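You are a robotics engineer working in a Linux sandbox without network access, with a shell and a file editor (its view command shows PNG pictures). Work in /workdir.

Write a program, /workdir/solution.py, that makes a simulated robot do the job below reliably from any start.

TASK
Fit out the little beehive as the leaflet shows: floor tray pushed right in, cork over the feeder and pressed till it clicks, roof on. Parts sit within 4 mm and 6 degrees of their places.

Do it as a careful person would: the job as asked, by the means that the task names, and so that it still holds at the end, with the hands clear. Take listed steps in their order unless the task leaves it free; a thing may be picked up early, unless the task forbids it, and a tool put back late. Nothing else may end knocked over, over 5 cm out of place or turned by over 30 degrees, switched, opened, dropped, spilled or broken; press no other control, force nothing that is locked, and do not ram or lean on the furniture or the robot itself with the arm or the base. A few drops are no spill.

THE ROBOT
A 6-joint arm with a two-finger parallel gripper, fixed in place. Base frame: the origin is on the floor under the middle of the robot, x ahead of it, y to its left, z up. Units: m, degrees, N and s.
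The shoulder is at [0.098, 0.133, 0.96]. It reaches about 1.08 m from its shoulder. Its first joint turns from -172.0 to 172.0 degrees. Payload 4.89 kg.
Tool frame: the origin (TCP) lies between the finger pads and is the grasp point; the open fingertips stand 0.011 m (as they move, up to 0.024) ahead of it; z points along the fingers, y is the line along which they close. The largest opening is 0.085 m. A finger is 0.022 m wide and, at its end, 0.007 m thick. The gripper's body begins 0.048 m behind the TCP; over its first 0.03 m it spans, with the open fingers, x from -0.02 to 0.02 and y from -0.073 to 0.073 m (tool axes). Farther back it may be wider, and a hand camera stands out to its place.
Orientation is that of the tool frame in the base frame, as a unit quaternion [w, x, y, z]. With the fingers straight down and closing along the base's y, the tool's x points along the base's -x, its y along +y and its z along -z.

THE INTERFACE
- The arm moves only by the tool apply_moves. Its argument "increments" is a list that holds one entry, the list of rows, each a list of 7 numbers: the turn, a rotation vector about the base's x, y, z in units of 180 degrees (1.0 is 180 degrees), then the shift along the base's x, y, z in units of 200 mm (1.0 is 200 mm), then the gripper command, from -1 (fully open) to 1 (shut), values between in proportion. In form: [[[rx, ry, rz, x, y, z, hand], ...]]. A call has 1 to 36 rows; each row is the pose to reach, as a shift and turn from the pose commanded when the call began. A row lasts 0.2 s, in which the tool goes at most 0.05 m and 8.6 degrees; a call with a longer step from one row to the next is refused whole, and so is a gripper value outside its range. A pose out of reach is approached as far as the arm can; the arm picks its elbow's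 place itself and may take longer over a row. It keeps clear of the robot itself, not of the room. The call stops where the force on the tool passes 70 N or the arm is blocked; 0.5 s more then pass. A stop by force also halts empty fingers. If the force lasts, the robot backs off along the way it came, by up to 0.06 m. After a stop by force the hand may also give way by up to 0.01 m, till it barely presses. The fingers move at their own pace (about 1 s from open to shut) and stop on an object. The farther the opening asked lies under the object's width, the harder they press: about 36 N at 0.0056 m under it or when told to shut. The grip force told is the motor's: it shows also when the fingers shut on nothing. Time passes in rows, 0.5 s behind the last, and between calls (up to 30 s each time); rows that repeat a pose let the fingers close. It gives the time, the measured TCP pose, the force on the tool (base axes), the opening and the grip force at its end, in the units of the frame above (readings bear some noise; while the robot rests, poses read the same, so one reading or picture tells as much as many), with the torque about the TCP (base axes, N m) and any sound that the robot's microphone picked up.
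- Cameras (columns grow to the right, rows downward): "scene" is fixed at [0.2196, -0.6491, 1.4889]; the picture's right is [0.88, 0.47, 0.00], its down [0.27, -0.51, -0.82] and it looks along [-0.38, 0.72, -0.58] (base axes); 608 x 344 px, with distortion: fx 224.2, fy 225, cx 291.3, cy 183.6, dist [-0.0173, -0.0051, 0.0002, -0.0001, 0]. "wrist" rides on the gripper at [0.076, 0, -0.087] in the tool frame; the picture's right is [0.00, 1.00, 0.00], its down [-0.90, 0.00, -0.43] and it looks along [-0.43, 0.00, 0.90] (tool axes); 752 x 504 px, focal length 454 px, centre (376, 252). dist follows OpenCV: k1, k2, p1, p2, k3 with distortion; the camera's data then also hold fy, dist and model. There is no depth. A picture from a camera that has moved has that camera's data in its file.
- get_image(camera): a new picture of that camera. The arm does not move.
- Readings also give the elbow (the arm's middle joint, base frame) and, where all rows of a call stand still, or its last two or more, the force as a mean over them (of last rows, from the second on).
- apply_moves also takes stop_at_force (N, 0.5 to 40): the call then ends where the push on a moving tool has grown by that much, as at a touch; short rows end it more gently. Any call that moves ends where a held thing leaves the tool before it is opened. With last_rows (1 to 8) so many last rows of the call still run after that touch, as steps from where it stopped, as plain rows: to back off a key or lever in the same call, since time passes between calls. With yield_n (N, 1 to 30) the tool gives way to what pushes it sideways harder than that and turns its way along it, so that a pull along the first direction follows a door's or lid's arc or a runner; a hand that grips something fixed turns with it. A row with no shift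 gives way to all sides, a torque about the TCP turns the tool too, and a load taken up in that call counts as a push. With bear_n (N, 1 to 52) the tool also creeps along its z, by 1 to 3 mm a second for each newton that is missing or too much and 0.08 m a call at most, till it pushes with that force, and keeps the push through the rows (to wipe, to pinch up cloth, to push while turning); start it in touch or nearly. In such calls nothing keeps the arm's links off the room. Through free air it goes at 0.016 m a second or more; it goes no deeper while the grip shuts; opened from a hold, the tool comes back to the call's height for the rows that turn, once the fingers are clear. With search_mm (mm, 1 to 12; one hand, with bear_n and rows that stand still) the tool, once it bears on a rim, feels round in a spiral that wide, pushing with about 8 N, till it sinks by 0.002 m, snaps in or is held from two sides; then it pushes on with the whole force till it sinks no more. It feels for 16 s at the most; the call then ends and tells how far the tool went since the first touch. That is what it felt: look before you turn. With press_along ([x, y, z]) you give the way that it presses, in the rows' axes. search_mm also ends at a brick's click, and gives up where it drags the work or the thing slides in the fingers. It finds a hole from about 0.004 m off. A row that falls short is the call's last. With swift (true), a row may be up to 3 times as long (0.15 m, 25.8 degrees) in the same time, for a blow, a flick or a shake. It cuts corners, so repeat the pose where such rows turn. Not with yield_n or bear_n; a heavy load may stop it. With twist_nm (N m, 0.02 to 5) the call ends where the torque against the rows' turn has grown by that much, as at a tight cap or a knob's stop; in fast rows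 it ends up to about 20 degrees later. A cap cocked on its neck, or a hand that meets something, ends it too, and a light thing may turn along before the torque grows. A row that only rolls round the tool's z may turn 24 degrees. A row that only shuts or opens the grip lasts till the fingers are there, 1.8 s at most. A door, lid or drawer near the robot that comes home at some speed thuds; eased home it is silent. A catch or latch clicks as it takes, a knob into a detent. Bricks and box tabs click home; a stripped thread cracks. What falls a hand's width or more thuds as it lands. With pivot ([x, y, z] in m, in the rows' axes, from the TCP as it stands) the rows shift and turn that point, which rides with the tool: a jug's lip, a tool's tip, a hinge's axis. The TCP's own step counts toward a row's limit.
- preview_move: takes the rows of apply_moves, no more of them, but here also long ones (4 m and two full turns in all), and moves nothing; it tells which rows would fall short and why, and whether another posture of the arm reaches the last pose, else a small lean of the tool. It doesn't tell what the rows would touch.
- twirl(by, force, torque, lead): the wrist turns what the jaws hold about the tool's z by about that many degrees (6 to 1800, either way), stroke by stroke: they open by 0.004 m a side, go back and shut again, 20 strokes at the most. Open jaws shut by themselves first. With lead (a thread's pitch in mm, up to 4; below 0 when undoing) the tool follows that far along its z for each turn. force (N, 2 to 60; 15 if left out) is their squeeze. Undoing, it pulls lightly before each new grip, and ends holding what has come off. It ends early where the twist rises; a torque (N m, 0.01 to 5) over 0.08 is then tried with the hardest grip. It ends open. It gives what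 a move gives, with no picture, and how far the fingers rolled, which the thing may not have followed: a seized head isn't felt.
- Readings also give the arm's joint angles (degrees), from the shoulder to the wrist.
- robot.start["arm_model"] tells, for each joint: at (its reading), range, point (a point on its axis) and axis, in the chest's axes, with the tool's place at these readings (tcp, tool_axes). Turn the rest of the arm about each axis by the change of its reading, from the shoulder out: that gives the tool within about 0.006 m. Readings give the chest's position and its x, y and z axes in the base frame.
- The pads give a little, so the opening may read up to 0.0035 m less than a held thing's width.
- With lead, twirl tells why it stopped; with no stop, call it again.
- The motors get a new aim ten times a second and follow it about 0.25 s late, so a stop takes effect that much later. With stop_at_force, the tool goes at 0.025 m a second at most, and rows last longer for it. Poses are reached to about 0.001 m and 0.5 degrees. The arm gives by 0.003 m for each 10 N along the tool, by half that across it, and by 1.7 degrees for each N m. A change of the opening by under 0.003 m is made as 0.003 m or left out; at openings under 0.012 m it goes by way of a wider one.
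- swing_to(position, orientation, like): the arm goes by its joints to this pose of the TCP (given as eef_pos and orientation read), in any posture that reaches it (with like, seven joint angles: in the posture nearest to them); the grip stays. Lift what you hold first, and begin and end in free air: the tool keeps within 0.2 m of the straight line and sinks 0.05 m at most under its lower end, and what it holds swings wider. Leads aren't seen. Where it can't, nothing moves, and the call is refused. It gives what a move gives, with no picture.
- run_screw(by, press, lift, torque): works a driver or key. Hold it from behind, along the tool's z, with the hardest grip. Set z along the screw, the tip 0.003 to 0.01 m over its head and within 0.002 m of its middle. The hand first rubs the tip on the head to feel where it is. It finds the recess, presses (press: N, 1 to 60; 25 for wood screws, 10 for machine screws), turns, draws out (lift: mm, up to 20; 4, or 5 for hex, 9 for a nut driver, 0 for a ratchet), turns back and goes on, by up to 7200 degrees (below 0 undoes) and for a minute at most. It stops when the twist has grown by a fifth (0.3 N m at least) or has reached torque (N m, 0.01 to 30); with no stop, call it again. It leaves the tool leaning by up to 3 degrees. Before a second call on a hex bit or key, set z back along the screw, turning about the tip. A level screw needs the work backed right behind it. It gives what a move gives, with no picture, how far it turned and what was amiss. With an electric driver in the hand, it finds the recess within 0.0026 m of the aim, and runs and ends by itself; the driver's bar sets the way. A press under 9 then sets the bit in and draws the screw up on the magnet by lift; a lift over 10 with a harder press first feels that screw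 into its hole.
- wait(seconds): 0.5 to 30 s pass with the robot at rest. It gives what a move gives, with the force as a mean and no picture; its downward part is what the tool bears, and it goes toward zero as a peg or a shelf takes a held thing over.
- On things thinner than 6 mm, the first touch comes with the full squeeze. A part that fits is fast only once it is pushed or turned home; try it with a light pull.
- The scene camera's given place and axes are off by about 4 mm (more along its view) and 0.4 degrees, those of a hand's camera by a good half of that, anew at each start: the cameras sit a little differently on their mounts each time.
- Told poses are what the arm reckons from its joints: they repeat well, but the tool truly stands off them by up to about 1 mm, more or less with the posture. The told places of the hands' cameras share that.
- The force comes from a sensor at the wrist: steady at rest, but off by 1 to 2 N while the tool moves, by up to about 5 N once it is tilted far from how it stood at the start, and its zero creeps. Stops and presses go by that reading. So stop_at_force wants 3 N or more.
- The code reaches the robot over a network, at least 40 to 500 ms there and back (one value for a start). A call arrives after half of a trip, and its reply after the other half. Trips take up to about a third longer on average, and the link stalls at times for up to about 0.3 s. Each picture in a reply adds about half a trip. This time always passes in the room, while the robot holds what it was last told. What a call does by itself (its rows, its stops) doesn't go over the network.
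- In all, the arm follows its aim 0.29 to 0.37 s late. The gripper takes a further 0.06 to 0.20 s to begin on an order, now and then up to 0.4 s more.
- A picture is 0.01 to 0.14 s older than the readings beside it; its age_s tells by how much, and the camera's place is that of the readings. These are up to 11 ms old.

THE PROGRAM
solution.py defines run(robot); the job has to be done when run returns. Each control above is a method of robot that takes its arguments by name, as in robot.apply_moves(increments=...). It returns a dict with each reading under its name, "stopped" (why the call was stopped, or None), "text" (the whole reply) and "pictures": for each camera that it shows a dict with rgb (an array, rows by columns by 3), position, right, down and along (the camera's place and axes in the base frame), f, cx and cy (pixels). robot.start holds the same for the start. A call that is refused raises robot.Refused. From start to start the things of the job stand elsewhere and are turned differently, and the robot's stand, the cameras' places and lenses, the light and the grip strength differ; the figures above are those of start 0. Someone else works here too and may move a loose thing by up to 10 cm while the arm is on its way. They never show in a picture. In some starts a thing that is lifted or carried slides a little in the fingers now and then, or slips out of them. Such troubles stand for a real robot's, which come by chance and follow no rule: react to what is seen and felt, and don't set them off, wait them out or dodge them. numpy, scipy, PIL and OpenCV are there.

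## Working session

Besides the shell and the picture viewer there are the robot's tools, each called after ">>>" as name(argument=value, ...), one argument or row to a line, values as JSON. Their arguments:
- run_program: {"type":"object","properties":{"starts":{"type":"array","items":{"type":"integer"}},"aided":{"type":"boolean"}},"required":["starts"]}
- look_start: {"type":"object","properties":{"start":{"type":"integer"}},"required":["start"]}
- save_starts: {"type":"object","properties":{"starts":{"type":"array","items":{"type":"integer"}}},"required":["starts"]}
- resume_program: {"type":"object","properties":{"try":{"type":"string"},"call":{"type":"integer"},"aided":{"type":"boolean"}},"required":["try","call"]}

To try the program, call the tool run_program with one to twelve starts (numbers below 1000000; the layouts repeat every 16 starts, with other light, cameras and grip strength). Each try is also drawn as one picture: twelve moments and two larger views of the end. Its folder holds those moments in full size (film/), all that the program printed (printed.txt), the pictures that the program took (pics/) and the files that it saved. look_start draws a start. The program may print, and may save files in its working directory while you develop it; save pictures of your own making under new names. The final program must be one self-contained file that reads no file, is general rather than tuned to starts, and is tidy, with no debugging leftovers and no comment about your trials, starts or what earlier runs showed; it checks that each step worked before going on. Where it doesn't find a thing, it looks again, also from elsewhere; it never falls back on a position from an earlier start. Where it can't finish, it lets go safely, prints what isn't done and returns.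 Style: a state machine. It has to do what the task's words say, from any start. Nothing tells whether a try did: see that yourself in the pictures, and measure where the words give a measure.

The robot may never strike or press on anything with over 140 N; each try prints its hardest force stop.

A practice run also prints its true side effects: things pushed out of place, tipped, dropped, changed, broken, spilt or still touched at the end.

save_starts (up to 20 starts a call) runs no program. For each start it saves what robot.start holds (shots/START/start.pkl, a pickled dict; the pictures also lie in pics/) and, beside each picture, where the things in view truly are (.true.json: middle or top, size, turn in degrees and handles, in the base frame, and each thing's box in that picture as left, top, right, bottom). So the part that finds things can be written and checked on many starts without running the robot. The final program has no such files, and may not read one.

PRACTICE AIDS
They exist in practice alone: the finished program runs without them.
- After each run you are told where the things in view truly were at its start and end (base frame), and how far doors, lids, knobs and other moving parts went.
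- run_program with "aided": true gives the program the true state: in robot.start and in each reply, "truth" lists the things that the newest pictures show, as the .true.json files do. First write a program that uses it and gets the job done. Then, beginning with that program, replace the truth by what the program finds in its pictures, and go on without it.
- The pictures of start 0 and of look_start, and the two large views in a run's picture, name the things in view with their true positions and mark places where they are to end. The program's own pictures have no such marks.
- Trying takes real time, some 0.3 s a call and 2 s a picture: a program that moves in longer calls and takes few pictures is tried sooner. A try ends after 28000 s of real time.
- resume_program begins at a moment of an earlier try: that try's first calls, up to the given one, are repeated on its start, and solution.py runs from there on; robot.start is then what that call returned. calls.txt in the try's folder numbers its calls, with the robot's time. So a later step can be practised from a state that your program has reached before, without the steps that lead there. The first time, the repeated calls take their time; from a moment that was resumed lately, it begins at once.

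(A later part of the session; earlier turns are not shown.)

```bash
cd /workdir; cat dev/p3_view.py dev/p4_arm.py
```

```text
# ---------------------------------------------------------------- pictures and edge fitting

class Mount:
    """How the hand camera truly sits, as a correction to its told place, and how firmly that is known."""

    def __init__(self):
        self.error = np.zeros(6)
        self.firmness = np.diag(1 / spread((3, 3, 3, 0.25, 0.25, 0.25)) ** 2)


class View:
    """A picture of the hand camera."""

    def __init__(self, picture, tool, opening, mount):
        self.rgb, self.tool, self.opening, self.mount = picture["rgb"], tool, opening, mount
        axes = np.array([picture["right"], picture["down"], picture["along"]], float).T
        u, _, vt = np.linalg.svd(axes)
        self.told = pose(picture["position"], u @ vt)
        self.f = np.array([picture["f"], picture.get("fy", picture["f"])])
        self.centre = np.array([picture["cx"], picture["cy"]]) - 0.5
        self.dist = np.array(picture.get("dist", np.zeros(5)), float)
        self.size = np.array(self.rgb.shape[1::-1])
        self.smooth = cv2.GaussianBlur(np.sqrt(self.rgb.astype(np.float32) + 8) * 16, (0, 0), 0.7)
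        self.hand, self.shades = self._hand_mask(), {}

    @property
    def camera(self):
        return self.told @ twist(self.mount.error)

    def slopes(self):
        """The blurred picture's gradients: rows, columns, colours, (right, down)."""
        return np.stack(np.gradient(cv2.GaussianBlur(self.smooth, (0, 0), 2.0), axis=(1, 0)), -1)

    def seen_from(self, tool):
        """The same camera with the tool at another pose, to tell what would be in sight from there."""
        view = copy.copy(self)
        view.told, view.tool = tool @ inv(self.tool) @ self.told, tool
        return view

    def _hand_mask(self):
        mask = np.zeros(self.rgb.shape[:2], np.uint8)
        for corners in finger_outlines(self.opening):
            uv = self.project(move(self.tool, corners))[0]
            cv2.fillConvexPoly(mask, cv2.convexHull(uv.astype(np.int32)), 1)
        return cv2.dilate(mask, np.ones((9, 9), np.uint8)) > 0

    def project(self, points, border=3):
        """Pixels of points in the base frame, and whether they lie in the picture."""
        q = move(inv(self.camera), points)
        xy = q[..., :2] / np.maximum(q[..., 2:], 0.005)
        ahead = q[..., 2] > 0.02
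        if self.dist.any():
            k1, k2, p1, p2, k3 = self.dist
            x, y = xy[..., 0], xy[..., 1]
            r = np.minimum(x * x + y * y, 2.0)
            xy = xy * (1 + r * (k1 + r * (k2 + r * k3)))[..., None] + np.stack(
                [2 * p1 * x * y + p2 * (r + 2 * x * x), p1 * (r + 2 * y * y) + 2 * p2 * x * y], -1)
        uv = xy * self.f + self.centre
        return uv, ahead & (uv > border).all(-1) & (uv < self.size - 1 - border).all(-1)

    def pixels(self, points):
        """Rows and columns of points, and whether the camera can see them past the fingers."""
        uv, inside = self.project(points)
        col = np.clip(uv[..., 0] + 0.5, 0, self.size[0] - 1).astype(int)
        row = np.clip(uv[..., 1] + 0.5, 0, self.size[1] - 1).astype(int)
        return row, col, inside & ~self.hand[row, col]

    def on_level(self, uv, z):
        """Where the rays through these pixels meet the level z."""
        K = np.array([[self.f[0], 0, self.centre[0]], [0, self.f[1], self.centre[1]], [0, 0, 1]])
        xy = cv2.undistortPoints(np.array(uv, float).reshape(-1, 1, 2), K, self.dist).reshape(-1, 2)
        C = self.camera
        rays = np.c_[xy, np.ones(len(xy))] @ C[:3, :3].T
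        return C[:3, 3] + rays * ((z - C[2, 3]) / np.minimum(rays[:, 2], -1e-3))[:, None]

    def unhidden(self, points, things):
        clear = np.ones(len(points), bool)
        for shape, T in things:
            back = inv(T)
            clear &= ~shape.hides(move(back, points), move(back, self.camera[:3, 3]))
        return clear

    def visible(self, shape, T, others=(), past_hand=False):
        """Indices of the shape's edge points that show in this picture."""
        sight = move(inv(T), self.camera[:3, 3]) - shape.points
        sight /= np.linalg.norm(sight, axis=1, keepdims=True)
        a, b = np.sum(sight * shape.left, 1), np.sum(sight * shape.right, 1)
        points = move(T, shape.points)
        seen = self.project(points)[1] if past_hand else self.pixels(points)[2]
        seen &= np.where(shape.sharp, np.maximum(a, b) > 0.05, a * b < 0)
        k = np.flatnonzero(seen & (np.abs(np.sum(sight * shape.tangents, 1)) < 0.97))
        lifted = move(T, shape.points[k] + 0.2 * MM * (shape.left[k] + shape.right[k]))
        return k[self.unhidden(lifted, [(shape, T), *others])]

    def edge_hits(self, shape, T, k, reach):
        """For edge points: their pixels, normals, the offsets to the likeliest picture edge, and which have one."""
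        uv = self.project(move(T, shape.points[k]))[0]
        along = self.project(move(T, shape.points[k] + 0.2 * MM * shape.tangents[k]))[0] - uv
        along /= np.linalg.norm(along, axis=1, keepdims=True) + 1e-9
        normal = np.stack([-along[:, 1], along[:, 0]], 1)
        steps = np.arange(-np.ceil(reach) - 1, np.ceil(reach) + 1.1, 0.5)
        spots = uv[:, None] + steps[None, :, None] * normal[:, None]
        profile = 0
        for side in (-2, -1, 0, 1, 2):
            at = (spots + side * along[:, None]).astype(np.float32)
            profile = profile + cv2.remap(self.smooth, at[..., 0], at[..., 1], cv2.INTER_LINEAR) / 5
        slope = np.linalg.norm(profile[:, 2:] - profile[:, :-2], axis=2)
        before, peak, after = slope[:, :-2], slope[:, 1:-1], slope[:, 2:]
        offsets = steps[2:-2] + 0.25 * (before - after) / np.minimum(before - 2 * peak + after, -1e-6)
        is_peak = (peak >= before) & (peak > after) & (peak > 3.5)
        merit = np.where(is_peak, np.sqrt(np.minimum(peak, 40)) * np.exp(-(offsets / reach) ** 2), 0)
        best = merit.argmax(1)
        rows = np.arange(len(k))
        return uv, normal, offsets[rows, best], merit[rows, best] > 0.5

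    def equations(self, shape, T, k, reach):
        """Weighted least-squares rows that draw the edges onto the picture's: by the thing's twist, by the mount's."""
        _, normal, offset, found = self.edge_hits(shape, T, k, reach)
        p, normal, offset = shape.points[k][found], normal[found], offset[found]
        to_camera = inv(self.camera) @ T
        q = move(to_camera, p)
        n = normal * self.f / q[:, 2:]
        pull = np.c_[n, -np.sum(n * q[:, :2], 1) / q[:, 2]]
        local = pull @ to_camera[:3, :3]
        weight = 1 / np.sqrt(1 + (offset / (0.25 * reach)) ** 2)
        by_thing = np.c_[local, np.cross(p, local)] * weight[:, None]
        by_mount = -np.c_[pull, np.cross(q, pull)] * weight[:, None]
        return by_thing, by_mount, offset * weight


ON_TABLE = (50, 50, 0.02, 0.01, 0.01, 30)
FREE = (20, 20, 20, 20, 20, 20)


def spread(sigmas):
    """A pose's uncertainty, from mm and degrees to m and radians."""
    return np.array(sigmas, float) * np.r_[[MM] * 3, [np.pi / 180] * 3]


def fit(views, shape, T, sigmas=ON_TABLE, others=(), reaches=(6, 4, 3, 2, 2, 1.5, 1.5), pivot=np.eye(4), prior=None):
    """Draws the pose T onto the pictures' edges; sigmas tell how far it may stray from the prior, in the pivot's axes."""
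    carry = np.kron(np.eye(2), pivot[:3, :3])
    carry[:3, 3:] = np.cross(pivot[:3, 3], np.eye(3)).T @ pivot[:3, :3]
    prior = T if prior is None else prior
    stiff = np.diag(1 / spread(sigmas) ** 2)
    for i, reach in enumerate(reaches):
        if i % 3 == 0:
            seen = [(v, k) for v in views for k in [v.visible(shape, T, others)] if len(k)]
        off = inv(prior @ pivot) @ T @ pivot
        H, g = stiff.copy(), -stiff @ np.r_[off[:3, 3], rotvec(off)]
        for view, k in seen:
            J, _, r = view.equations(shape, T, k, reach)
            J = J @ carry
            H += J.T @ J
            g += J.T @ r
        T = T @ pivot @ twist(np.linalg.solve(H, g)) @ inv(pivot)
    return T


def edge_match(views, shape, T, others=()):
    """The share of the shape's visible edge points that lie on a picture edge, and their number."""
    good = total = 0
    for view in views:
        k = view.visible(shape, T, others)
        if len(k):
            _, _, offset, found = view.edge_hits(shape, T, k, 2.0)
            good += np.sum(found * np.exp(-(offset / 1.1) ** 2))
            total += len(k)
    return good / max(total, 1), total


def search(views, shape, T, sigmas, others=(), pivot=np.eye(4), keep=5):
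    """Fits from the pose T and from the likeliest poses round it; gives the best fit's pose, match and edge count."""
    draws = np.random.default_rng(0).normal(size=(2500, 6)) * np.linspace(0.15, 1, 2500)[:, None] ** 0.5
    steps = np.tile(np.eye(4), (len(draws), 1, 1))
    steps[:, :3, 3], turns = np.split(draws * spread(sigmas), 2, axis=1)
    steps[:, :3, :3] = Rotation.from_rotvec(turns).as_matrix()
    poses, scores = T @ pivot @ steps @ inv(pivot), np.zeros(len(draws))
    for view in views:
        k = view.visible(shape, T, others)
        if len(k):
            k = k[::1 + len(k) // 200]
            normals = view.edge_hits(shape, T, k, 1)[1]
            row, col, seen = view.pixels(shape.points[k] @ poses[:, :3, :3].transpose(0, 2, 1) + poses[:, None, :3, 3])
            across = np.linalg.norm(np.sum(view.slopes[row, col] * normals[:, None], -1), axis=-1)
            scores += np.sum(np.sqrt(np.minimum(across, 12)) * seen, 1)
    starts, corners = [T], shape.cage[::1 + len(shape.cage) // 12]
    for start in poses[np.argsort(-scores)[:60]]:
        if len(starts) <= keep and all(np.abs(move(start, corners) - move(s, corners)).max() > 2.5 * MM for s in starts):
            starts.append(start)
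    fits = [fit(views, shape, start, sigmas, others, (8, 5, 4, 3, 2, 2, 1.5, 1.5), pivot, T) for start in starts]
    found = [(F, *edge_match(views, shape, F, others)) for F in fits]
    return max(found, key=lambda f: f[1] * f[2] ** 0.3 * (1.03 if f is found[0] else 1))


def calibrate(mount, views, things):
    """Fits the camera's mount to the open finger pads and to things (shape, pose) on the table; gives their poses."""
    pads, things = pad_shape(views[0].opening), [(shape, levelled(T)) for shape, T in things]
    stiff, prior = np.tile(1 / spread(ON_TABLE) ** 2, 1 + len(things)), mount.error
    for reach in (4, 3, 3, 2, 2, 1.5, 1.5, 1.5):
        H, g = np.diag(stiff), np.zeros(len(stiff))
        H[:6, :6], g[:6] = mount.firmness, mount.firmness @ (prior - mount.error)
        for view in views:
            for i, (shape, T) in enumerate(things):
                k = view.visible(shape, T, things[:i] + things[i + 1:])
                if len(k):
                    by_thing, by_mount, r = view.equations(shape, T, k, reach)
                    J, at = np.c_[by_mount, by_thing], np.r_[0:6, 6 + 6 * i:12 + 6 * i]
                    H[np.ix_(at, at)] += J.T @ J
                    g[at] += J.T @ r
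            _, J, r = view.equations(pads, view.tool, view.visible(pads, view.tool, past_hand=True), reach + 1)
            H[:6, :6] += J.T @ J / len(views)
            g[:6] += J.T @ r / len(views)
        step = np.linalg.solve(H, g).reshape(-1, 6)
        mount.error = mount.error + step[0]
        things = [(shape, T @ twist(s)) for (shape, T), s in zip(things, step[1:])]
    mount.firmness = np.linalg.inv(np.linalg.inv(H)[:6, :6])
    return [T for _, T in things]


def line_up(mount, views):
    """A first guess of the mount: the shift that puts the finger pads' edges on the strongest edges in the pictures."""
    view, pads = views[0], pad_shape(views[0].opening)
    mean = cv2.GaussianBlur(np.mean([v.smooth.mean(-1) for v in views], 0), (0, 0), 1.5)
    slopes = np.stack(np.gradient(mean)[::-1], -1)
    k = view.visible(pads, view.tool, past_hand=True)
    normals, points = view.edge_hits(pads, view.tool, k, 1)[1], move(view.tool, pads.points[k])
    shifts = np.array(list(itertools.product(np.arange(-6, 6.1, 0.5) * MM, repeat=3)))
    uv = view.project(points - (shifts @ view.camera[:3, :3].T)[:, None])[0]
    col, row = np.clip(uv + 0.5, 0, view.size - 1).astype(int).transpose(2, 0, 1)
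    mount.error = mount.error + np.r_[shifts[np.sqrt(np.abs(np.sum(slopes[row, col] * normals, -1))).sum(1).argmax()], 0, 0, 0]


# ---------------------------------------------------------------- the arm

class Kinematics:
    """The arm's joints for tool poses and back, in the elbow-up posture. Angles are in degrees."""

    UPPER, FORE, SIDE, WRIST, HAND = 0.425, 0.392, 0.134, 0.1, 0.242

    def __init__(self, start):
        model = start["arm_model"]
        self.shoulder = np.array(start["chest position"]) + model["point"][0]
        limits = np.delete(np.array(model["range"], float), 2, axis=0)
        self.low = np.maximum(limits[:, 0] + 4, [-120, -60, 13, -60, 18, -180])
        self.high = np.minimum(limits[:, 1] - 4, [120, 110, 152, 215, 162, 180])

    def joints(self, poses):
        """Joint angles for a stack of poses; NaN where one is out of reach."""
        poses = np.asarray(poses).reshape(-1, 4, 4)
        ahead, across = poses[:, :3, 2], poses[:, :3, 0]
        w = poses[:, :3, 3] - self.HAND * ahead - self.shoulder
        with np.errstate(invalid="ignore"):
            base = np.arctan2(w[:, 1], w[:, 0]) - np.arcsin(self.SIDE / np.hypot(w[:, 0], w[:, 1]))
            out = np.stack([np.cos(base), np.sin(base), 0 * base], 1)
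            swing = np.arccos(np.clip(np.sum(ahead * np.cross(Z, out), 1), -1, 1))
            pitch = np.arctan2(-ahead[:, 2], np.sum(ahead * out, 1))
            offset = out * np.sin(pitch)[:, None] + Z * np.cos(pitch)[:, None]
            r, h = np.sum(w * out, 1) - self.WRIST * np.sin(pitch), w[:, 2] - self.WRIST * np.cos(pitch)
            elbow = np.arccos((r * r + h * h - self.UPPER ** 2 - self.FORE ** 2) / (2 * self.UPPER * self.FORE))
            lift = np.arctan2(r, h) - np.arctan2(self.FORE * np.sin(elbow), self.UPPER + self.FORE * np.cos(elbow))
            roll = np.arctan2(np.sum(np.cross(-offset, across) * ahead, 1), np.sum(-offset * across, 1))
            q = np.degrees(np.stack([base, lift, elbow, lift + elbow + np.pi / 2 - pitch, swing, roll], 1))
            q[~((q >= self.low) & (q <= self.high)).all(1)] = np.nan
        return q

    def reaches(self, poses):
        """Whether the arm can pass through these poses one after the other."""
        q = self.joints(poses)
        return not np.isnan(q).any() and (len(q) < 2 or np.abs(np.diff(q, axis=0)).max() < 40)

    def links(self, q):
        """Elbow, end of the forearm, the two wrist points and the tool's poses for a stack of joint angles."""
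        base, lift, elbow, bend, swing, roll = np.radians(np.atleast_2d(q)).T
        out = np.stack([np.cos(base), np.sin(base), 0 * base], 1)
        side = np.cross(Z, out)

        def leaning(angle):
            return out * np.sin(angle)[:, None] + Z * np.cos(angle)[:, None]

        pitch = lift + elbow + np.pi / 2 - bend
        knee = self.shoulder + self.UPPER * leaning(lift)
        fore = knee + self.FORE * leaning(lift + elbow)
        first = fore + self.SIDE * side
        second = first + self.WRIST * leaning(pitch)
        ahead = leaning(pitch + np.pi / 2) * np.sin(swing)[:, None] + side * np.cos(swing)[:, None]
        across = -leaning(pitch) * np.cos(roll)[:, None] - np.cross(ahead, leaning(pitch)) * np.sin(roll)[:, None]
        poses = np.tile(np.eye(4), (len(base), 1, 1))
        poses[:, :3] = np.stack([across, np.cross(ahead, across), ahead, second + self.HAND * ahead], 2)
        return knee, fore, first, second, poses

    def spheres(self, q):
        """Spheres (x, y, z, radius) along the forearm and the wrist, for a stack of joint angles."""
        knee, fore, first, second, _ = self.links(q)
        runs = ((knee, fore, (0.3, 0.45, 0.6, 0.72, 0.84, 0.94)), (fore, first, (-0.1, 0.25, 0.6, 0.95)),
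                (first, second, (0.3, 0.65, 1.05)))
        centres = np.stack([a + (b - a) * t for a, b, ts in runs for t in ts], 1)
        return np.concatenate([centres, np.full(centres.shape[:2] + (1,), 0.046)], 2)


def straight(A, B, step=0.012, degrees=5.0):
    """Poses along the straight way from A to B, both included."""
    distance, angle = apart(A, B)
    return [blend(A, B, t) for t in np.linspace(0, 1, 2 + int(max(distance / step, angle / degrees)))]


def pointing(heading, lean=0.0, roll=0.0):
    """A tool pose that points down, leaning toward the heading; without roll, the camera stands behind it."""
    return turn(Z, heading) @ turn(Y, 180 - lean) @ turn(Z, roll)


def viewing(target, distance, heading, pitch, glance=0.0):
    """The tool pose from which the camera sees the target along this heading and pitch, glance degrees to its side."""
    camera = shift(*target) @ turn(Z, heading) @ turn(Y, 90 + pitch) @ turn(Z, 90) @ turn(Y, glance)
    camera = camera @ shift(*(-distance * turn(Y, -glance)[:3, 2]))
    u, _, vt = np.linalg.svd(CAMERA[:3, :3])
    return camera @ inv(pose(CAMERA[:3, 3], u @ vt))


class Arm:
    """Moves the robot. It keeps the latest readings, and the pose last commanded as its aim."""

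    def __init__(self, robot):
        self.robot, self.mount = robot, Mount()
        self.kinematics = Kinematics(robot.start)
        self.grip, self.clicked, self.random = -1.0, False, np.random.default_rng(0)
        self.read(robot.start)
        self.aim = self.tool

    def read(self, reply):
        self.reply = reply
        w, *xyz = reply["orientation"]
        self.tool = pose(reply["eef_pos"], Rotation.from_quat([*xyz, w]).as_matrix())
        self.opening = float(np.clip(reply["opening"], 0, WIDEST + MM))
        self.clicked |= any(sound in str(reply.get("heard")) for sound in ("snap", "click"))
        self.force = np.array(reply.get("mean force", reply["force"]), float)
        return reply

    def run(self, poses, **options):
        """Goes through the poses, one a row; tells why it was stopped, or None."""
        for first in range(0, len(poses), 36):
            part = poses[first:first + 36]
            rows = [[*(rotvec(T[:3, :3] @ self.aim[:3, :3].T) / np.pi), *((T[:3, 3] - self.aim[:3, 3]) / 0.2), self.grip]
                    for T in part]
            stopped = self.read(self.robot.apply_moves(increments=[np.array(rows, float).tolist()], **options))["stopped"]
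            if stopped:
                passed = [T for a, b in zip([self.aim] + part, part) for T in straight(a, b, 0.2 * MM, 1)]
                nearest = min(passed, key=lambda T: np.dot(apart(T, self.tool), (1, MM)))
                self.aim = nearest if "row's line" in stopped else self.tool
                return stopped
            self.aim = part[-1]
        return None

    def follow(self, way, speed=0.2, spin=38.0, **options):
        """Goes along a way of poses at about this speed (m/s and degrees/s), easing in and out if it is fast."""
        way, fast = [self.aim] + list(way), speed > 0.05
        costs = [max(d / speed, a / spin) + 1e-9 for d, a in map(apart, way, way[1:])]
        times = np.r_[0, np.cumsum(costs)]
        pace = np.ones(int(np.ceil(times[-1] / 0.2)) + fast)
        pace[[0, -1]] = 0.5 if fast else 1
        poses = []
        for t in np.cumsum(pace) / pace.sum() * times[-1]:
            i = min(np.searchsorted(times, t, "right") - 1, len(costs) - 1)
            poses.append(blend(way[i], way[i + 1], (t - times[i]) / costs[i]))
        stopped = self.run(poses + poses[-1:] * fast, **options)
        if fast and not stopped:
            self.aim = blend(self.aim, self.tool, 0.4)
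        return stopped

    def settle(self, target, points, tolerance, weights=(1, 1, 0.3)):
        """Comes to a pose in free air anew until these points of the tool frame stand within the tolerance.

        The arm leaves out small corrections, but each fresh approach ends a little differently.
        """
        for tries in range(12):
            error = move(self.tool, points) - move(target, points)
            if np.linalg.norm(error * weights, axis=1).max() < tolerance * (1 + 0.07 * tries):
                break
            self.aim = blend(self.aim, self.tool, 1 / (tries + 2))
            signs = self.random.choice((-1, 1), 5)
            aside = pose(target[:3, 3] + np.r_[signs[:2], 1] * 1.3 * MM, (turn(signs[2:], 0.9) @ target)[:3, :3])
            self.run([aside, target, target])
        note("settle", tries, np.abs(error).max(0) * 1000)
        self.aim = target

    def open_to(self, opening):
        grip, self.grip = self.grip, float(np.clip(1 - 2 * opening / WIDEST, -1, 1))
        if grip != self.grip:
            self.run([self.aim])

    def picture(self):
        return View(self.robot.get_image(camera="wrist")["pictures"]["wrist"], self.tool, self.opening, self.mount)
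```

```bash
cd /workdir; cat dev/p5_find.py dev/p6_things.py dev/p7_scene.py
```

```text
# ---------------------------------------------------------------- finding things by their colours

# Logarithms of red to green, of green to blue and of the brightness, less the table's: middle and spread.
COLOURS = {"table": ((0, 0, -0.15), (0.045, 0.05, 0.45)), "wood": ((0.22, 0.01, 0.4), (0.07, 0.055, 0.22)),
           "cork": ((0.34, 0.16, -0.05), (0.06, 0.07, 0.3)), "white": ((0.11, -0.17, 0.55), (0.06, 0.06, 0.25)),
           "blue": ((-0.2, -0.65, -0.25), (0.16, 0.19, 0.5)), "green": ((-0.55, 0.2, -0.8), (0.17, 0.14, 0.7)),
           "yellow": ((0.4, 1.0, -0.35), (0.12, 0.3, 0.55)), "red": ((0.92, -0.02, -0.25), (0.16, 0.1, 0.4))}


def hues(rgb):
    level = np.log(cv2.blur(rgb, (3, 3)).astype(np.float32) + 6)
    return np.stack([level[..., 0] - level[..., 1], level[..., 1] - level[..., 2], level.mean(-1)], -1)


def table_hue(views):
    """The colour of the table top, the commonest pale green in the pictures."""
    h = np.vstack([hues(v.rgb)[::4, ::4].reshape(-1, 3) for v in views])
    hue = np.median(h[(np.abs(h[:, 1] - h[:, 0] - 0.39) < 0.21) & (np.abs(h[:, 0] + h[:, 1] - 0.15) < 0.4)], 0)
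    return np.median(h[np.linalg.norm(h[:, :2] - hue[:2], axis=1) < 0.08], 0)


def likeness(view, colour, table):
    """How much each pixel looks like this colour, from 0 to 1."""
    if colour not in view.shades:
        h = hues(view.rgb) - np.float32(table)
        bare = np.hypot(h[..., 0], h[..., 1]) < 0.06
        h[..., 2] -= np.clip(np.median(h[bare, 2]), -0.3, 0.3) if bare.mean() > 0.05 else 0
        middle, width = np.float32(COLOURS[colour])
        view.shades[colour] = 1 / (1 + (np.sum(((h - middle) / width) ** 2, -1) / 5) ** 3)
    return view.shades[colour]


def covered(view, things):
    """The pixels that the hand or these things cover."""
    mask = view.hand.astype(np.uint8)
    for shape, T in things:
        for solid in shape.solids:
            corners = move(T, solid.corners)
            if move(inv(view.camera), corners)[:, 2].min() > 0.02:
                cv2.fillConvexPoly(mask, cv2.convexHull(view.project(corners)[0].astype(np.int32)), 1)
    return mask > 0


class Blot:
    """A thing's look from afar: solids of one colour, known by the contrast across their outlines."""

    def __init__(self, colour, solids, blur):
        self.colour, self.blur = colour, blur * MM
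        rows = np.vstack([s.edge_points(2.2 * blur) for s in solids])
        self.points, _, self.left, self.right = np.split(rows, 4, axis=1)
        self.outward = (self.left + self.right) / np.linalg.norm(self.left + self.right, axis=1, keepdims=True)
        self.middle = self.points.mean(0)
        self.radius = np.linalg.norm(self.points - self.middle, axis=1).max()

    def contrast(self, shades, poses, blur):
        """For a stack of poses, how well the outline parts this colour from others in the (view, shade) pairs."""
        total, count = np.zeros(len(poses)), np.zeros(len(poses))
        for view, shade in shades:
            near = np.flatnonzero(view.project(poses[:, :3] @ np.r_[self.middle, 1], -250)[1])
            eyes = np.einsum("nji,nj->ni", poses[near, :3, :3], view.camera[:3, 3] - poses[near, :3, 3])
            a, b = (eyes @ n.T - np.sum(self.points * n, 1) for n in (self.left, self.right))
            i, k = np.nonzero(a * b < 0)
            T = poses[near[i]]
            at = np.einsum("nij,nj->ni", T[:, :3, :3], self.points[k]) + T[:, :3, 3]
            out = np.einsum("nij,nj->ni", T[:, :3, :3], self.outward[k]) * blur
            sides = [np.where(seen, shade[row, col], np.nan) for row, col, seen in map(view.pixels, (at - out, at + out))]
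            known = ~np.isnan(sides[0] - sides[1])
            total += np.bincount(near[i[known]], (sides[0] - sides[1])[known], len(poses))
            count += np.bincount(near[i[known]], minlength=len(poses))
        return total / (count + 0.12 * len(self.points))

    def guesses(self, shades, rest, cells, keep=6):
        """The likeliest poses over the table's cells, for the thing lying as the pose rest tells."""
        middle = move(rest, self.middle)
        rest = shift(-middle[0], -middle[1]) @ rest
        present = np.zeros(len(cells), bool)
        for view, shade in shades:
            size = int(view.f[0] * self.radius / max(view.camera[2, 3] - TABLE - middle[2], 0.1)) | 1
            row, col, seen = view.pixels(np.c_[cells, np.full(len(cells), TABLE + middle[2])])
            present |= seen & (cv2.blur(np.nan_to_num(shade), (size, size))[row, col] > 0.08)
        spin = min(np.degrees(1.3 * self.blur / self.radius), 20)
        places = np.array([(x, y, a) for x, y in cells[present] for a in np.arange(0, 360, spin)]).reshape(-1, 3)

        def score(batch, blur):
            return np.concatenate([self.contrast(shades, planars(batch[i:i + 4000]) @ rest, blur)
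                                   for i in range(0, len(batch), 4000)])

        found, scores = [], score(places, self.blur) if len(places) else np.zeros(1)
        steps = np.array(list(itertools.product((0, -1, 1), repeat=3))) * (self.blur, self.blur, spin)
        while len(found) < keep and scores.max() > 0.12:
            place = places[scores.argmax()]
            scores[(np.hypot(*(places[:, :2] - place[:2]).T) < self.radius / 2) & (np.abs(wrap(places[:, 2] - place[2])) < 50)] = 0
            for share in (0.7, 0.5, 0.35, 0.25, 0.15, 0.1):
                near = score(place + share * steps, max(min(1.5 * share, 1) * self.blur, 3 * MM))
                place = place + share * steps[near.argmax()]
            found.append((near.max(), planar(*place) @ rest))
        return found


# ---------------------------------------------------------------- the things and the ways to hold them

UPRIGHT = np.eye(4)
FACE_DOWN, ON_BACK = resting(GATE, turn(X, 68)), resting(GATE, turn(X, -90))


class Grasp:
    """A way to hold a thing: where the closed fingertips stand (mm), the line of closing, and where the hand is."""

    def __init__(self, tip, closing, body, width, opening, cost=0.0):
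        self.width, self.opening, self.cost = width * MM, opening * MM, cost
        self.loosened = min(max(width + 5.5, 15), opening) * MM
        z, y = -unit(body), unit(closing)
        self.pose = pose(np.array(tip) * MM - z * tip_ahead(self.width), np.array([np.cross(y, z), y, z]).T)


def from_above(x, y, z, closing, width, opening, leans=(0, 15, 30, 42, 52), cost=0.0):
    """Grasps down to the height z, upright or leaning, with the camera on either side."""
    side = np.cross(closing, Z)
    return [Grasp((x, y, z + 11 * np.sin(abs(a))), s * np.array(closing), Z * np.cos(a) + side * np.sin(a),
                  width, opening, cost + abs(a))
            for a in np.radians(sorted({*leans, *(-a for a in leans)})) for s in (1, -1)]


def all_round(z, width, opening, step, leans):
    return [g for a in np.radians(np.arange(0, 180, step))
            for g in from_above(0, 0, z, (np.cos(a), np.sin(a), 0), width, opening, leans)]


def lug_grasps():
    """Grasps on the gate's lug, with the hand leaning from the gate's top toward its front."""
    return [Grasp((0, -16 + 2.5 * np.sin(a), 59), s * X, Z * np.cos(a) - Y * np.sin(a), 10, 30, abs(a - 0.7))
            for a in np.radians((22, 30, 36, 42, 48, 55)) for s in (1, -1)]


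def side_grasps():
    """Grasps on the gate's two sides, from its back."""
    bodies = [Y * np.cos(a) + Z * np.sin(a) for a in np.radians(np.r_[-24:12:4, 12:81:8])]
    return [Grasp((0, -1.5, z) - 9 * body, s * X, body, 60, opening, 0.02 * abs(58 - z) + (80 - opening) / 20)
            for body in bodies for s in (1, -1) for z in (58, 46, 66) for opening in (80, 70)]


def end_grasps():
    """Grasps on the gate's two ends: square to its plate, or level when it lies face down."""
    bodies = [Y * np.cos(a) + X * np.sin(a) for a in np.radians(np.arange(-70, 71, 10))]
    square = [Grasp((x, -1.5, 36) - 8 * body, s * Z, body, 72, 85, 1 + abs(x) / 40)
              for body in bodies for s in (1, -1) for x in (-16, -8, 0, 8, 16)]
    middle = move(FACE_DOWN, GATE.corners)[:, 1].min() / MM + 38
    level = [g for x in (0, -6, 6) for g in from_above(x, middle, 1.3, Y, 76, 85, (0, 15, 22, 28, 32, 36, 42), 1.5 + abs(x) / 30)]
    for grasp in level:
        grasp.pose = inv(FACE_DOWN) @ grasp.pose
    return square + level


class Thing:
    """A thing of the job: what it looks like, how it may lie and be held, and where it is."""

    def __init__(self, name, shape, blot, grasps=(), rests=(UPRIGHT,), alike=1):
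        self.name, self.shape, self.blot, self.grasps, self.rests = name, shape, blot, grasps, rests
        self.turns = [turn(Z, 360 * i / alike) for i in range(alike)]
        self.pose = self.holder = self.seat = None
        self.lost, self.haunts = False, []

    @property
    def body(self):
        return self.shape, self.pose

    @property
    def middle(self):
        return move(self.pose, self.shape.middle)


def outline_of(*solids):
    return [Solid(np.vstack([s.corners for s in solids]) / MM)]


def kit():
    """The things of the job, in the order in which they are easiest to find."""
    gate_rests = [FACE_DOWN, ON_BACK, resting(GATE, turn(X, 90)), shift(z=6 * MM)]
    gate_rests += [resting(GATE, turn(X, 84) @ turn(Z, a)) for a in (-50, -28, 28, 50)]
    things = [
        Thing("hive", HIVE, Blot("yellow", [box(both(122), both(68), (FLOOR, RIM))], 18),
              [g for y in both(62) for g in from_above(0, y, 110, Y, 12, 40, (0, 15))]),
        Thing("roof", ROOF, Blot("red", outline_of(*ROOF.solids[:2]), 20),
              [g for x in (0, -20, 20) for g in from_above(x, 0, 61, Y, 20, 42, cost=abs(x) / 20)], alike=2),
        Thing("crown board", BOARD, Blot("wood", BOARD.solids[:1], 18), all_round(7.5, 22, 44, 90, (0, 15, 30))),
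        Thing("floor tray", TRAY, Blot("white", outline_of(*TRAY.solids), 18), from_above(-101.6, 0, 5.5, X, 6.3, 26, (0, 15, 30))),
        Thing("feeder", FEEDER, Blot("green", outline_of(*FEEDER.solids), 14),
              from_above(0, 0, 82, Y, 8, 32, (0, 15)), alike=2),
        Thing("rack", RACK, None),
        Thing("gate", GATE, Blot("blue", [box(both(30), (-3, 0), (0, 72))], 10), lug_grasps(), gate_rests),
        Thing("gate holder", STAND, Blot("cork", outline_of(*STAND.solids), 10), alike=2),
        Thing("cork", CORK, Blot("cork", [prism(circle(0, 0, 20, 12), 2, (7, 19))], 8),
              all_round(8.5, 40, 62, 15, (0, 15, 25, 32, 40)), alike=12),
        Thing("excluder", EXCLUDER, None, from_above(0, 0, 95, X, 4, 20, (0, 15, 30)), alike=2)]
    bar_grasps = [g for z in (87, 90.5, 93.5) for g in from_above(0, 0, z, X, 18, 29, (0, 15, 30), (z - 87) / 40)]
    things += [Thing(f"frame {i + 1}", FRAME, None, bar_grasps, alike=2) for i in range(4)]
    return {thing.name: thing for thing in things}


# ---------------------------------------------------------------- the table and what stands on it

class TableMap:
    """The table's outline and the heights of whatever stands on it besides the things of the job."""

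    CELL, CORNER, SIZE = 0.01, np.array([-0.3, -0.8]), (180, 220)
    LEVELS = (0.03, 0.06, 0.1, 0.16, 0.3)

    def __init__(self, views, hue, bodies):
        cells = np.stack(np.meshgrid(*map(np.arange, self.SIZE), indexing="ij"), -1) * self.CELL + self.CORNER
        clear = np.zeros((1 + len(self.LEVELS), *self.SIZE), bool)
        other, shown = np.zeros((2, *self.SIZE), bool)
        for view in views:
            green = cv2.medianBlur(np.uint8(likeness(view, "table", hue) > 0.4), 5) > 0
            hidden = covered(view, bodies)
            for i, level in enumerate((0,) + self.LEVELS):
                row, col, seen = view.pixels(np.insert(cells, 2, TABLE + level, axis=2))
                clear[i] |= seen & green[row, col]
                if i == 0:
                    other |= seen & ~hidden[row, col]
                    shown |= seen
        bare = cv2.morphologyEx(np.uint8(clear[0]), cv2.MORPH_OPEN, np.ones((5, 5), np.uint8))
        top, taken = np.zeros((2, *self.SIZE), np.uint8)
        cv2.fillConvexPoly(top, cv2.convexHull(cv2.findNonZero(bare)), 1)
        for shape, T in bodies:
            cv2.fillConvexPoly(taken, cv2.convexHull(np.int32(self.cell(move(T, shape.corners)))[::-1].T.copy()), 1)
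        self.inside = cv2.distanceTransform(top, cv2.DIST_L2, 5) * self.CELL
        strange = (self.inside > 0.025) & ~clear[0] & (other | ~shown) & ~cv2.dilate(taken, np.ones((3, 3), np.uint8)).astype(bool)
        strange = cv2.morphologyEx(np.uint8(strange), cv2.MORPH_OPEN, np.ones((3, 3), np.uint8)) > 0
        self.away = [cv2.distanceTransform(np.uint8(~strange | c), cv2.DIST_L2, 5) * self.CELL - self.CELL
                     for c in np.logical_or.accumulate(clear[:-1])]

    def cell(self, points):
        index = np.clip(np.round((points[..., :2] - self.CORNER) / self.CELL), 0, np.array(self.SIZE) - 1).astype(int)
        return index[..., 0], index[..., 1]

    def depth(self, points):
        """How far the points are from the unknown things."""
        at = self.cell(points)
        return np.min([np.maximum(away[at], points[..., 2] - TABLE - level) for away, level in zip(self.away, self.LEVELS)], 0)

    def margin(self, points):
        """How far the points lie within the table's edge."""
        return self.inside[self.cell(points)]


class Scene:
    """Where the things are, and how much room they leave."""

    def __init__(self, kinematics):
        self.kinematics, self.things = kinematics, kit()
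        self.hue = self.table = None
        racked = [(f"frame {i + 1}", x) for i, x in enumerate(RACK_SLOTS)] + [("excluder", RACK_SHEET)]
        for name, x in racked:
            self.things[name].holder, self.things[name].seat = self.things["rack"], at_mm(x, 0, 8)

    def contents(self, holder):
        return [thing for thing in self.things.values() if thing.holder is holder]

    def bodies(self, *but):
        return [thing.body for thing in self.things.values() if thing.pose is not None and thing not in but]

    def place(self, thing, T):
        """Notes a thing's pose; what sits in it goes along."""
        thing.pose, thing.lost = T, False
        for part in self.contents(thing):
            part.pose = T @ part.seat

    def cells(self, step, near=None, within=0.0):
        """Places on the table, all over it or near a point."""
        cells = np.array(list(itertools.product(np.arange(-0.2, 1.4, step), np.arange(-0.7, 1.3, step))))
        reach = np.linalg.norm(cells - self.kinematics.shoulder[:2], axis=1)
        keep = (reach > 0.25) & (reach < 1.25)
        return cells[keep if near is None else keep & (np.linalg.norm(cells - near[:2], axis=1) < within)]

    def looks(self, thing):
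        """The shape and the blot by which a thing is known; the rack is known by what stands in it."""
        if thing.name != "rack":
            return thing.shape, thing.blot
        parts = [[Solid(move(t.seat, s.corners) / MM, s.drawn) for s in t.shape.solids] for t in self.contents(thing)]
        bars = [solids[0] for t, solids in zip(self.contents(thing), parts) if t.shape is FRAME]
        return Shape(sum(parts, RACK.solids), 7), Blot("wood", bars or outline_of(*RACK.solids), 10)

    def seek(self, thing, views, near=None, within=0.2):
        """The thing's pose as these pictures show it, or None."""
        (shape, blot), others = self.looks(thing), self.bodies(thing, *self.contents(thing))
        screens = [(s, at) for s, at in others if s.radius > 0.06]
        shades = [(v, np.where(covered(v, screens), np.nan, likeness(v, blot.colour, self.hue))) for v in views]
        cells = self.cells(1.2 * blot.blur, near, within)
        guesses = [g for rest in thing.rests for g in blot.guesses(shades, rest, cells)]
        guesses = sorted(guesses, key=lambda g: -g[0])[:12]
        sigmas = (30, 30, 30, 15, 15, 15) if len(thing.rests) > 1 else (50, 50, 1, 0.5, 0.5, 30)
        best, found = 1.0, None
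        for contrast, T in guesses:
            if contrast > 0.55 * guesses[0][0]:
                T = fit(views, shape, T, sigmas, others, (8, 6, 4, 3, 3, 2, 2, 1.5))
                merit = 1.5 * edge_match(views, shape, T, others)[0] + blot.contrast(shades, T[None], 4 * MM)[0]
                if merit > best and not any(s.depth(move(inv(at) @ T, shape.middle[None]))[0] < 0 for s, at in others):
                    best, found = merit, T
        return found

    def gaps(self, points, bodies, table=True):
        """How far the points are from these bodies, the unknown things and the table."""
        flat = points.reshape(-1, 3)
        gap = np.minimum(flat[:, 2] - TABLE if table else 1.0, self.table.depth(flat))
        for shape, T in bodies:
            local = move(inv(T), flat)
            near = np.flatnonzero(((local > shape.low - 0.11) & (local < shape.high + 0.11)).all(1))
            if len(near):
                gap[near] = np.minimum(gap[near], shape.depth(local[near]))
        return gap.reshape(points.shape[:-1])

    def room(self, poses, opening, bodies, load=None):
        """The least room along these tool poses for the fingers, the rest of the arm, and a load (shape, pose in hand)."""
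        poses = np.asarray(poses).reshape(-1, 4, 4)
        if not self.kinematics.reaches(poses):
            return np.full(3, -1.0)
        hand, arm = hand_spheres(opening), self.kinematics.spheres(self.kinematics.joints(poses))
        carried = np.zeros((0, 3)) if load is None else move(load[1], load[0].cage)
        points = np.vstack([hand[:, :3], carried]) @ poses[:, :3, :3].transpose(0, 2, 1) + poses[:, None, :3, 3]
        gap = self.gaps(np.concatenate([arm[..., :3], points], 1), bodies).min(0)
        gap -= np.r_[arm[0, :, 3], hand[:, 3], np.zeros(len(carried))]
        links, fingers, palm, rest = np.split(gap, np.cumsum([arm.shape[1], FINGER_SPHERES, len(hand) - FINGER_SPHERES]))
        return np.array([fingers.min(), min(palm.min(), links.min()), rest.min(initial=1.0)])

    def raised(self, T, level):
        """The pose raised to a level, and drawn toward the robot as far as it takes to be within reach."""
        inward = unit((self.kinematics.shoulder - T[:3, 3]) * (1, 1, 0))
        poses = np.array([shift(*(inward * pull + Z * max(level - T[2, 3], 0))) @ T for pull in np.arange(0, 0.3, 0.02)])
        return poses[np.argmax(~np.isnan(self.kinematics.joints(poses)[:, 0]))]

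    def route(self, start, end, opening, bodies, load=None, margin=0.018):
        """Tool poses from start to end, up, over and down, as low as will do; None if there is no such way."""
        ends = self.room([start], opening, bodies, load), self.room([end], opening, bodies, load)
        low, high = sorted((start[2, 3], end[2, 3]))
        for level in [low] + list(np.arange(high, TABLE + 0.52, 0.025)):
            a, b = self.raised(start, level), self.raised(end, level)
            q = self.kinematics.joints([a, b])
            if np.isnan(q).any():
                continue
            count = 3 + int(max(np.abs(q[1] - q[0]) * (1.1, 1, 0.7, 0.4, 0.4, 0.25)))
            over = self.kinematics.links(np.linspace(q[0], q[1], count))[-1]
            if self.room(over, opening, bodies, load).min() < margin:
                continue
            up, down = straight(start, a), straight(b, end)
            if all((self.room(way, opening, bodies, load) > np.minimum(there, 0.008) - 1.5 * MM).all()
                   for way, there in zip((up, down), ends)):
                return up + list(over) + down
        return None
```

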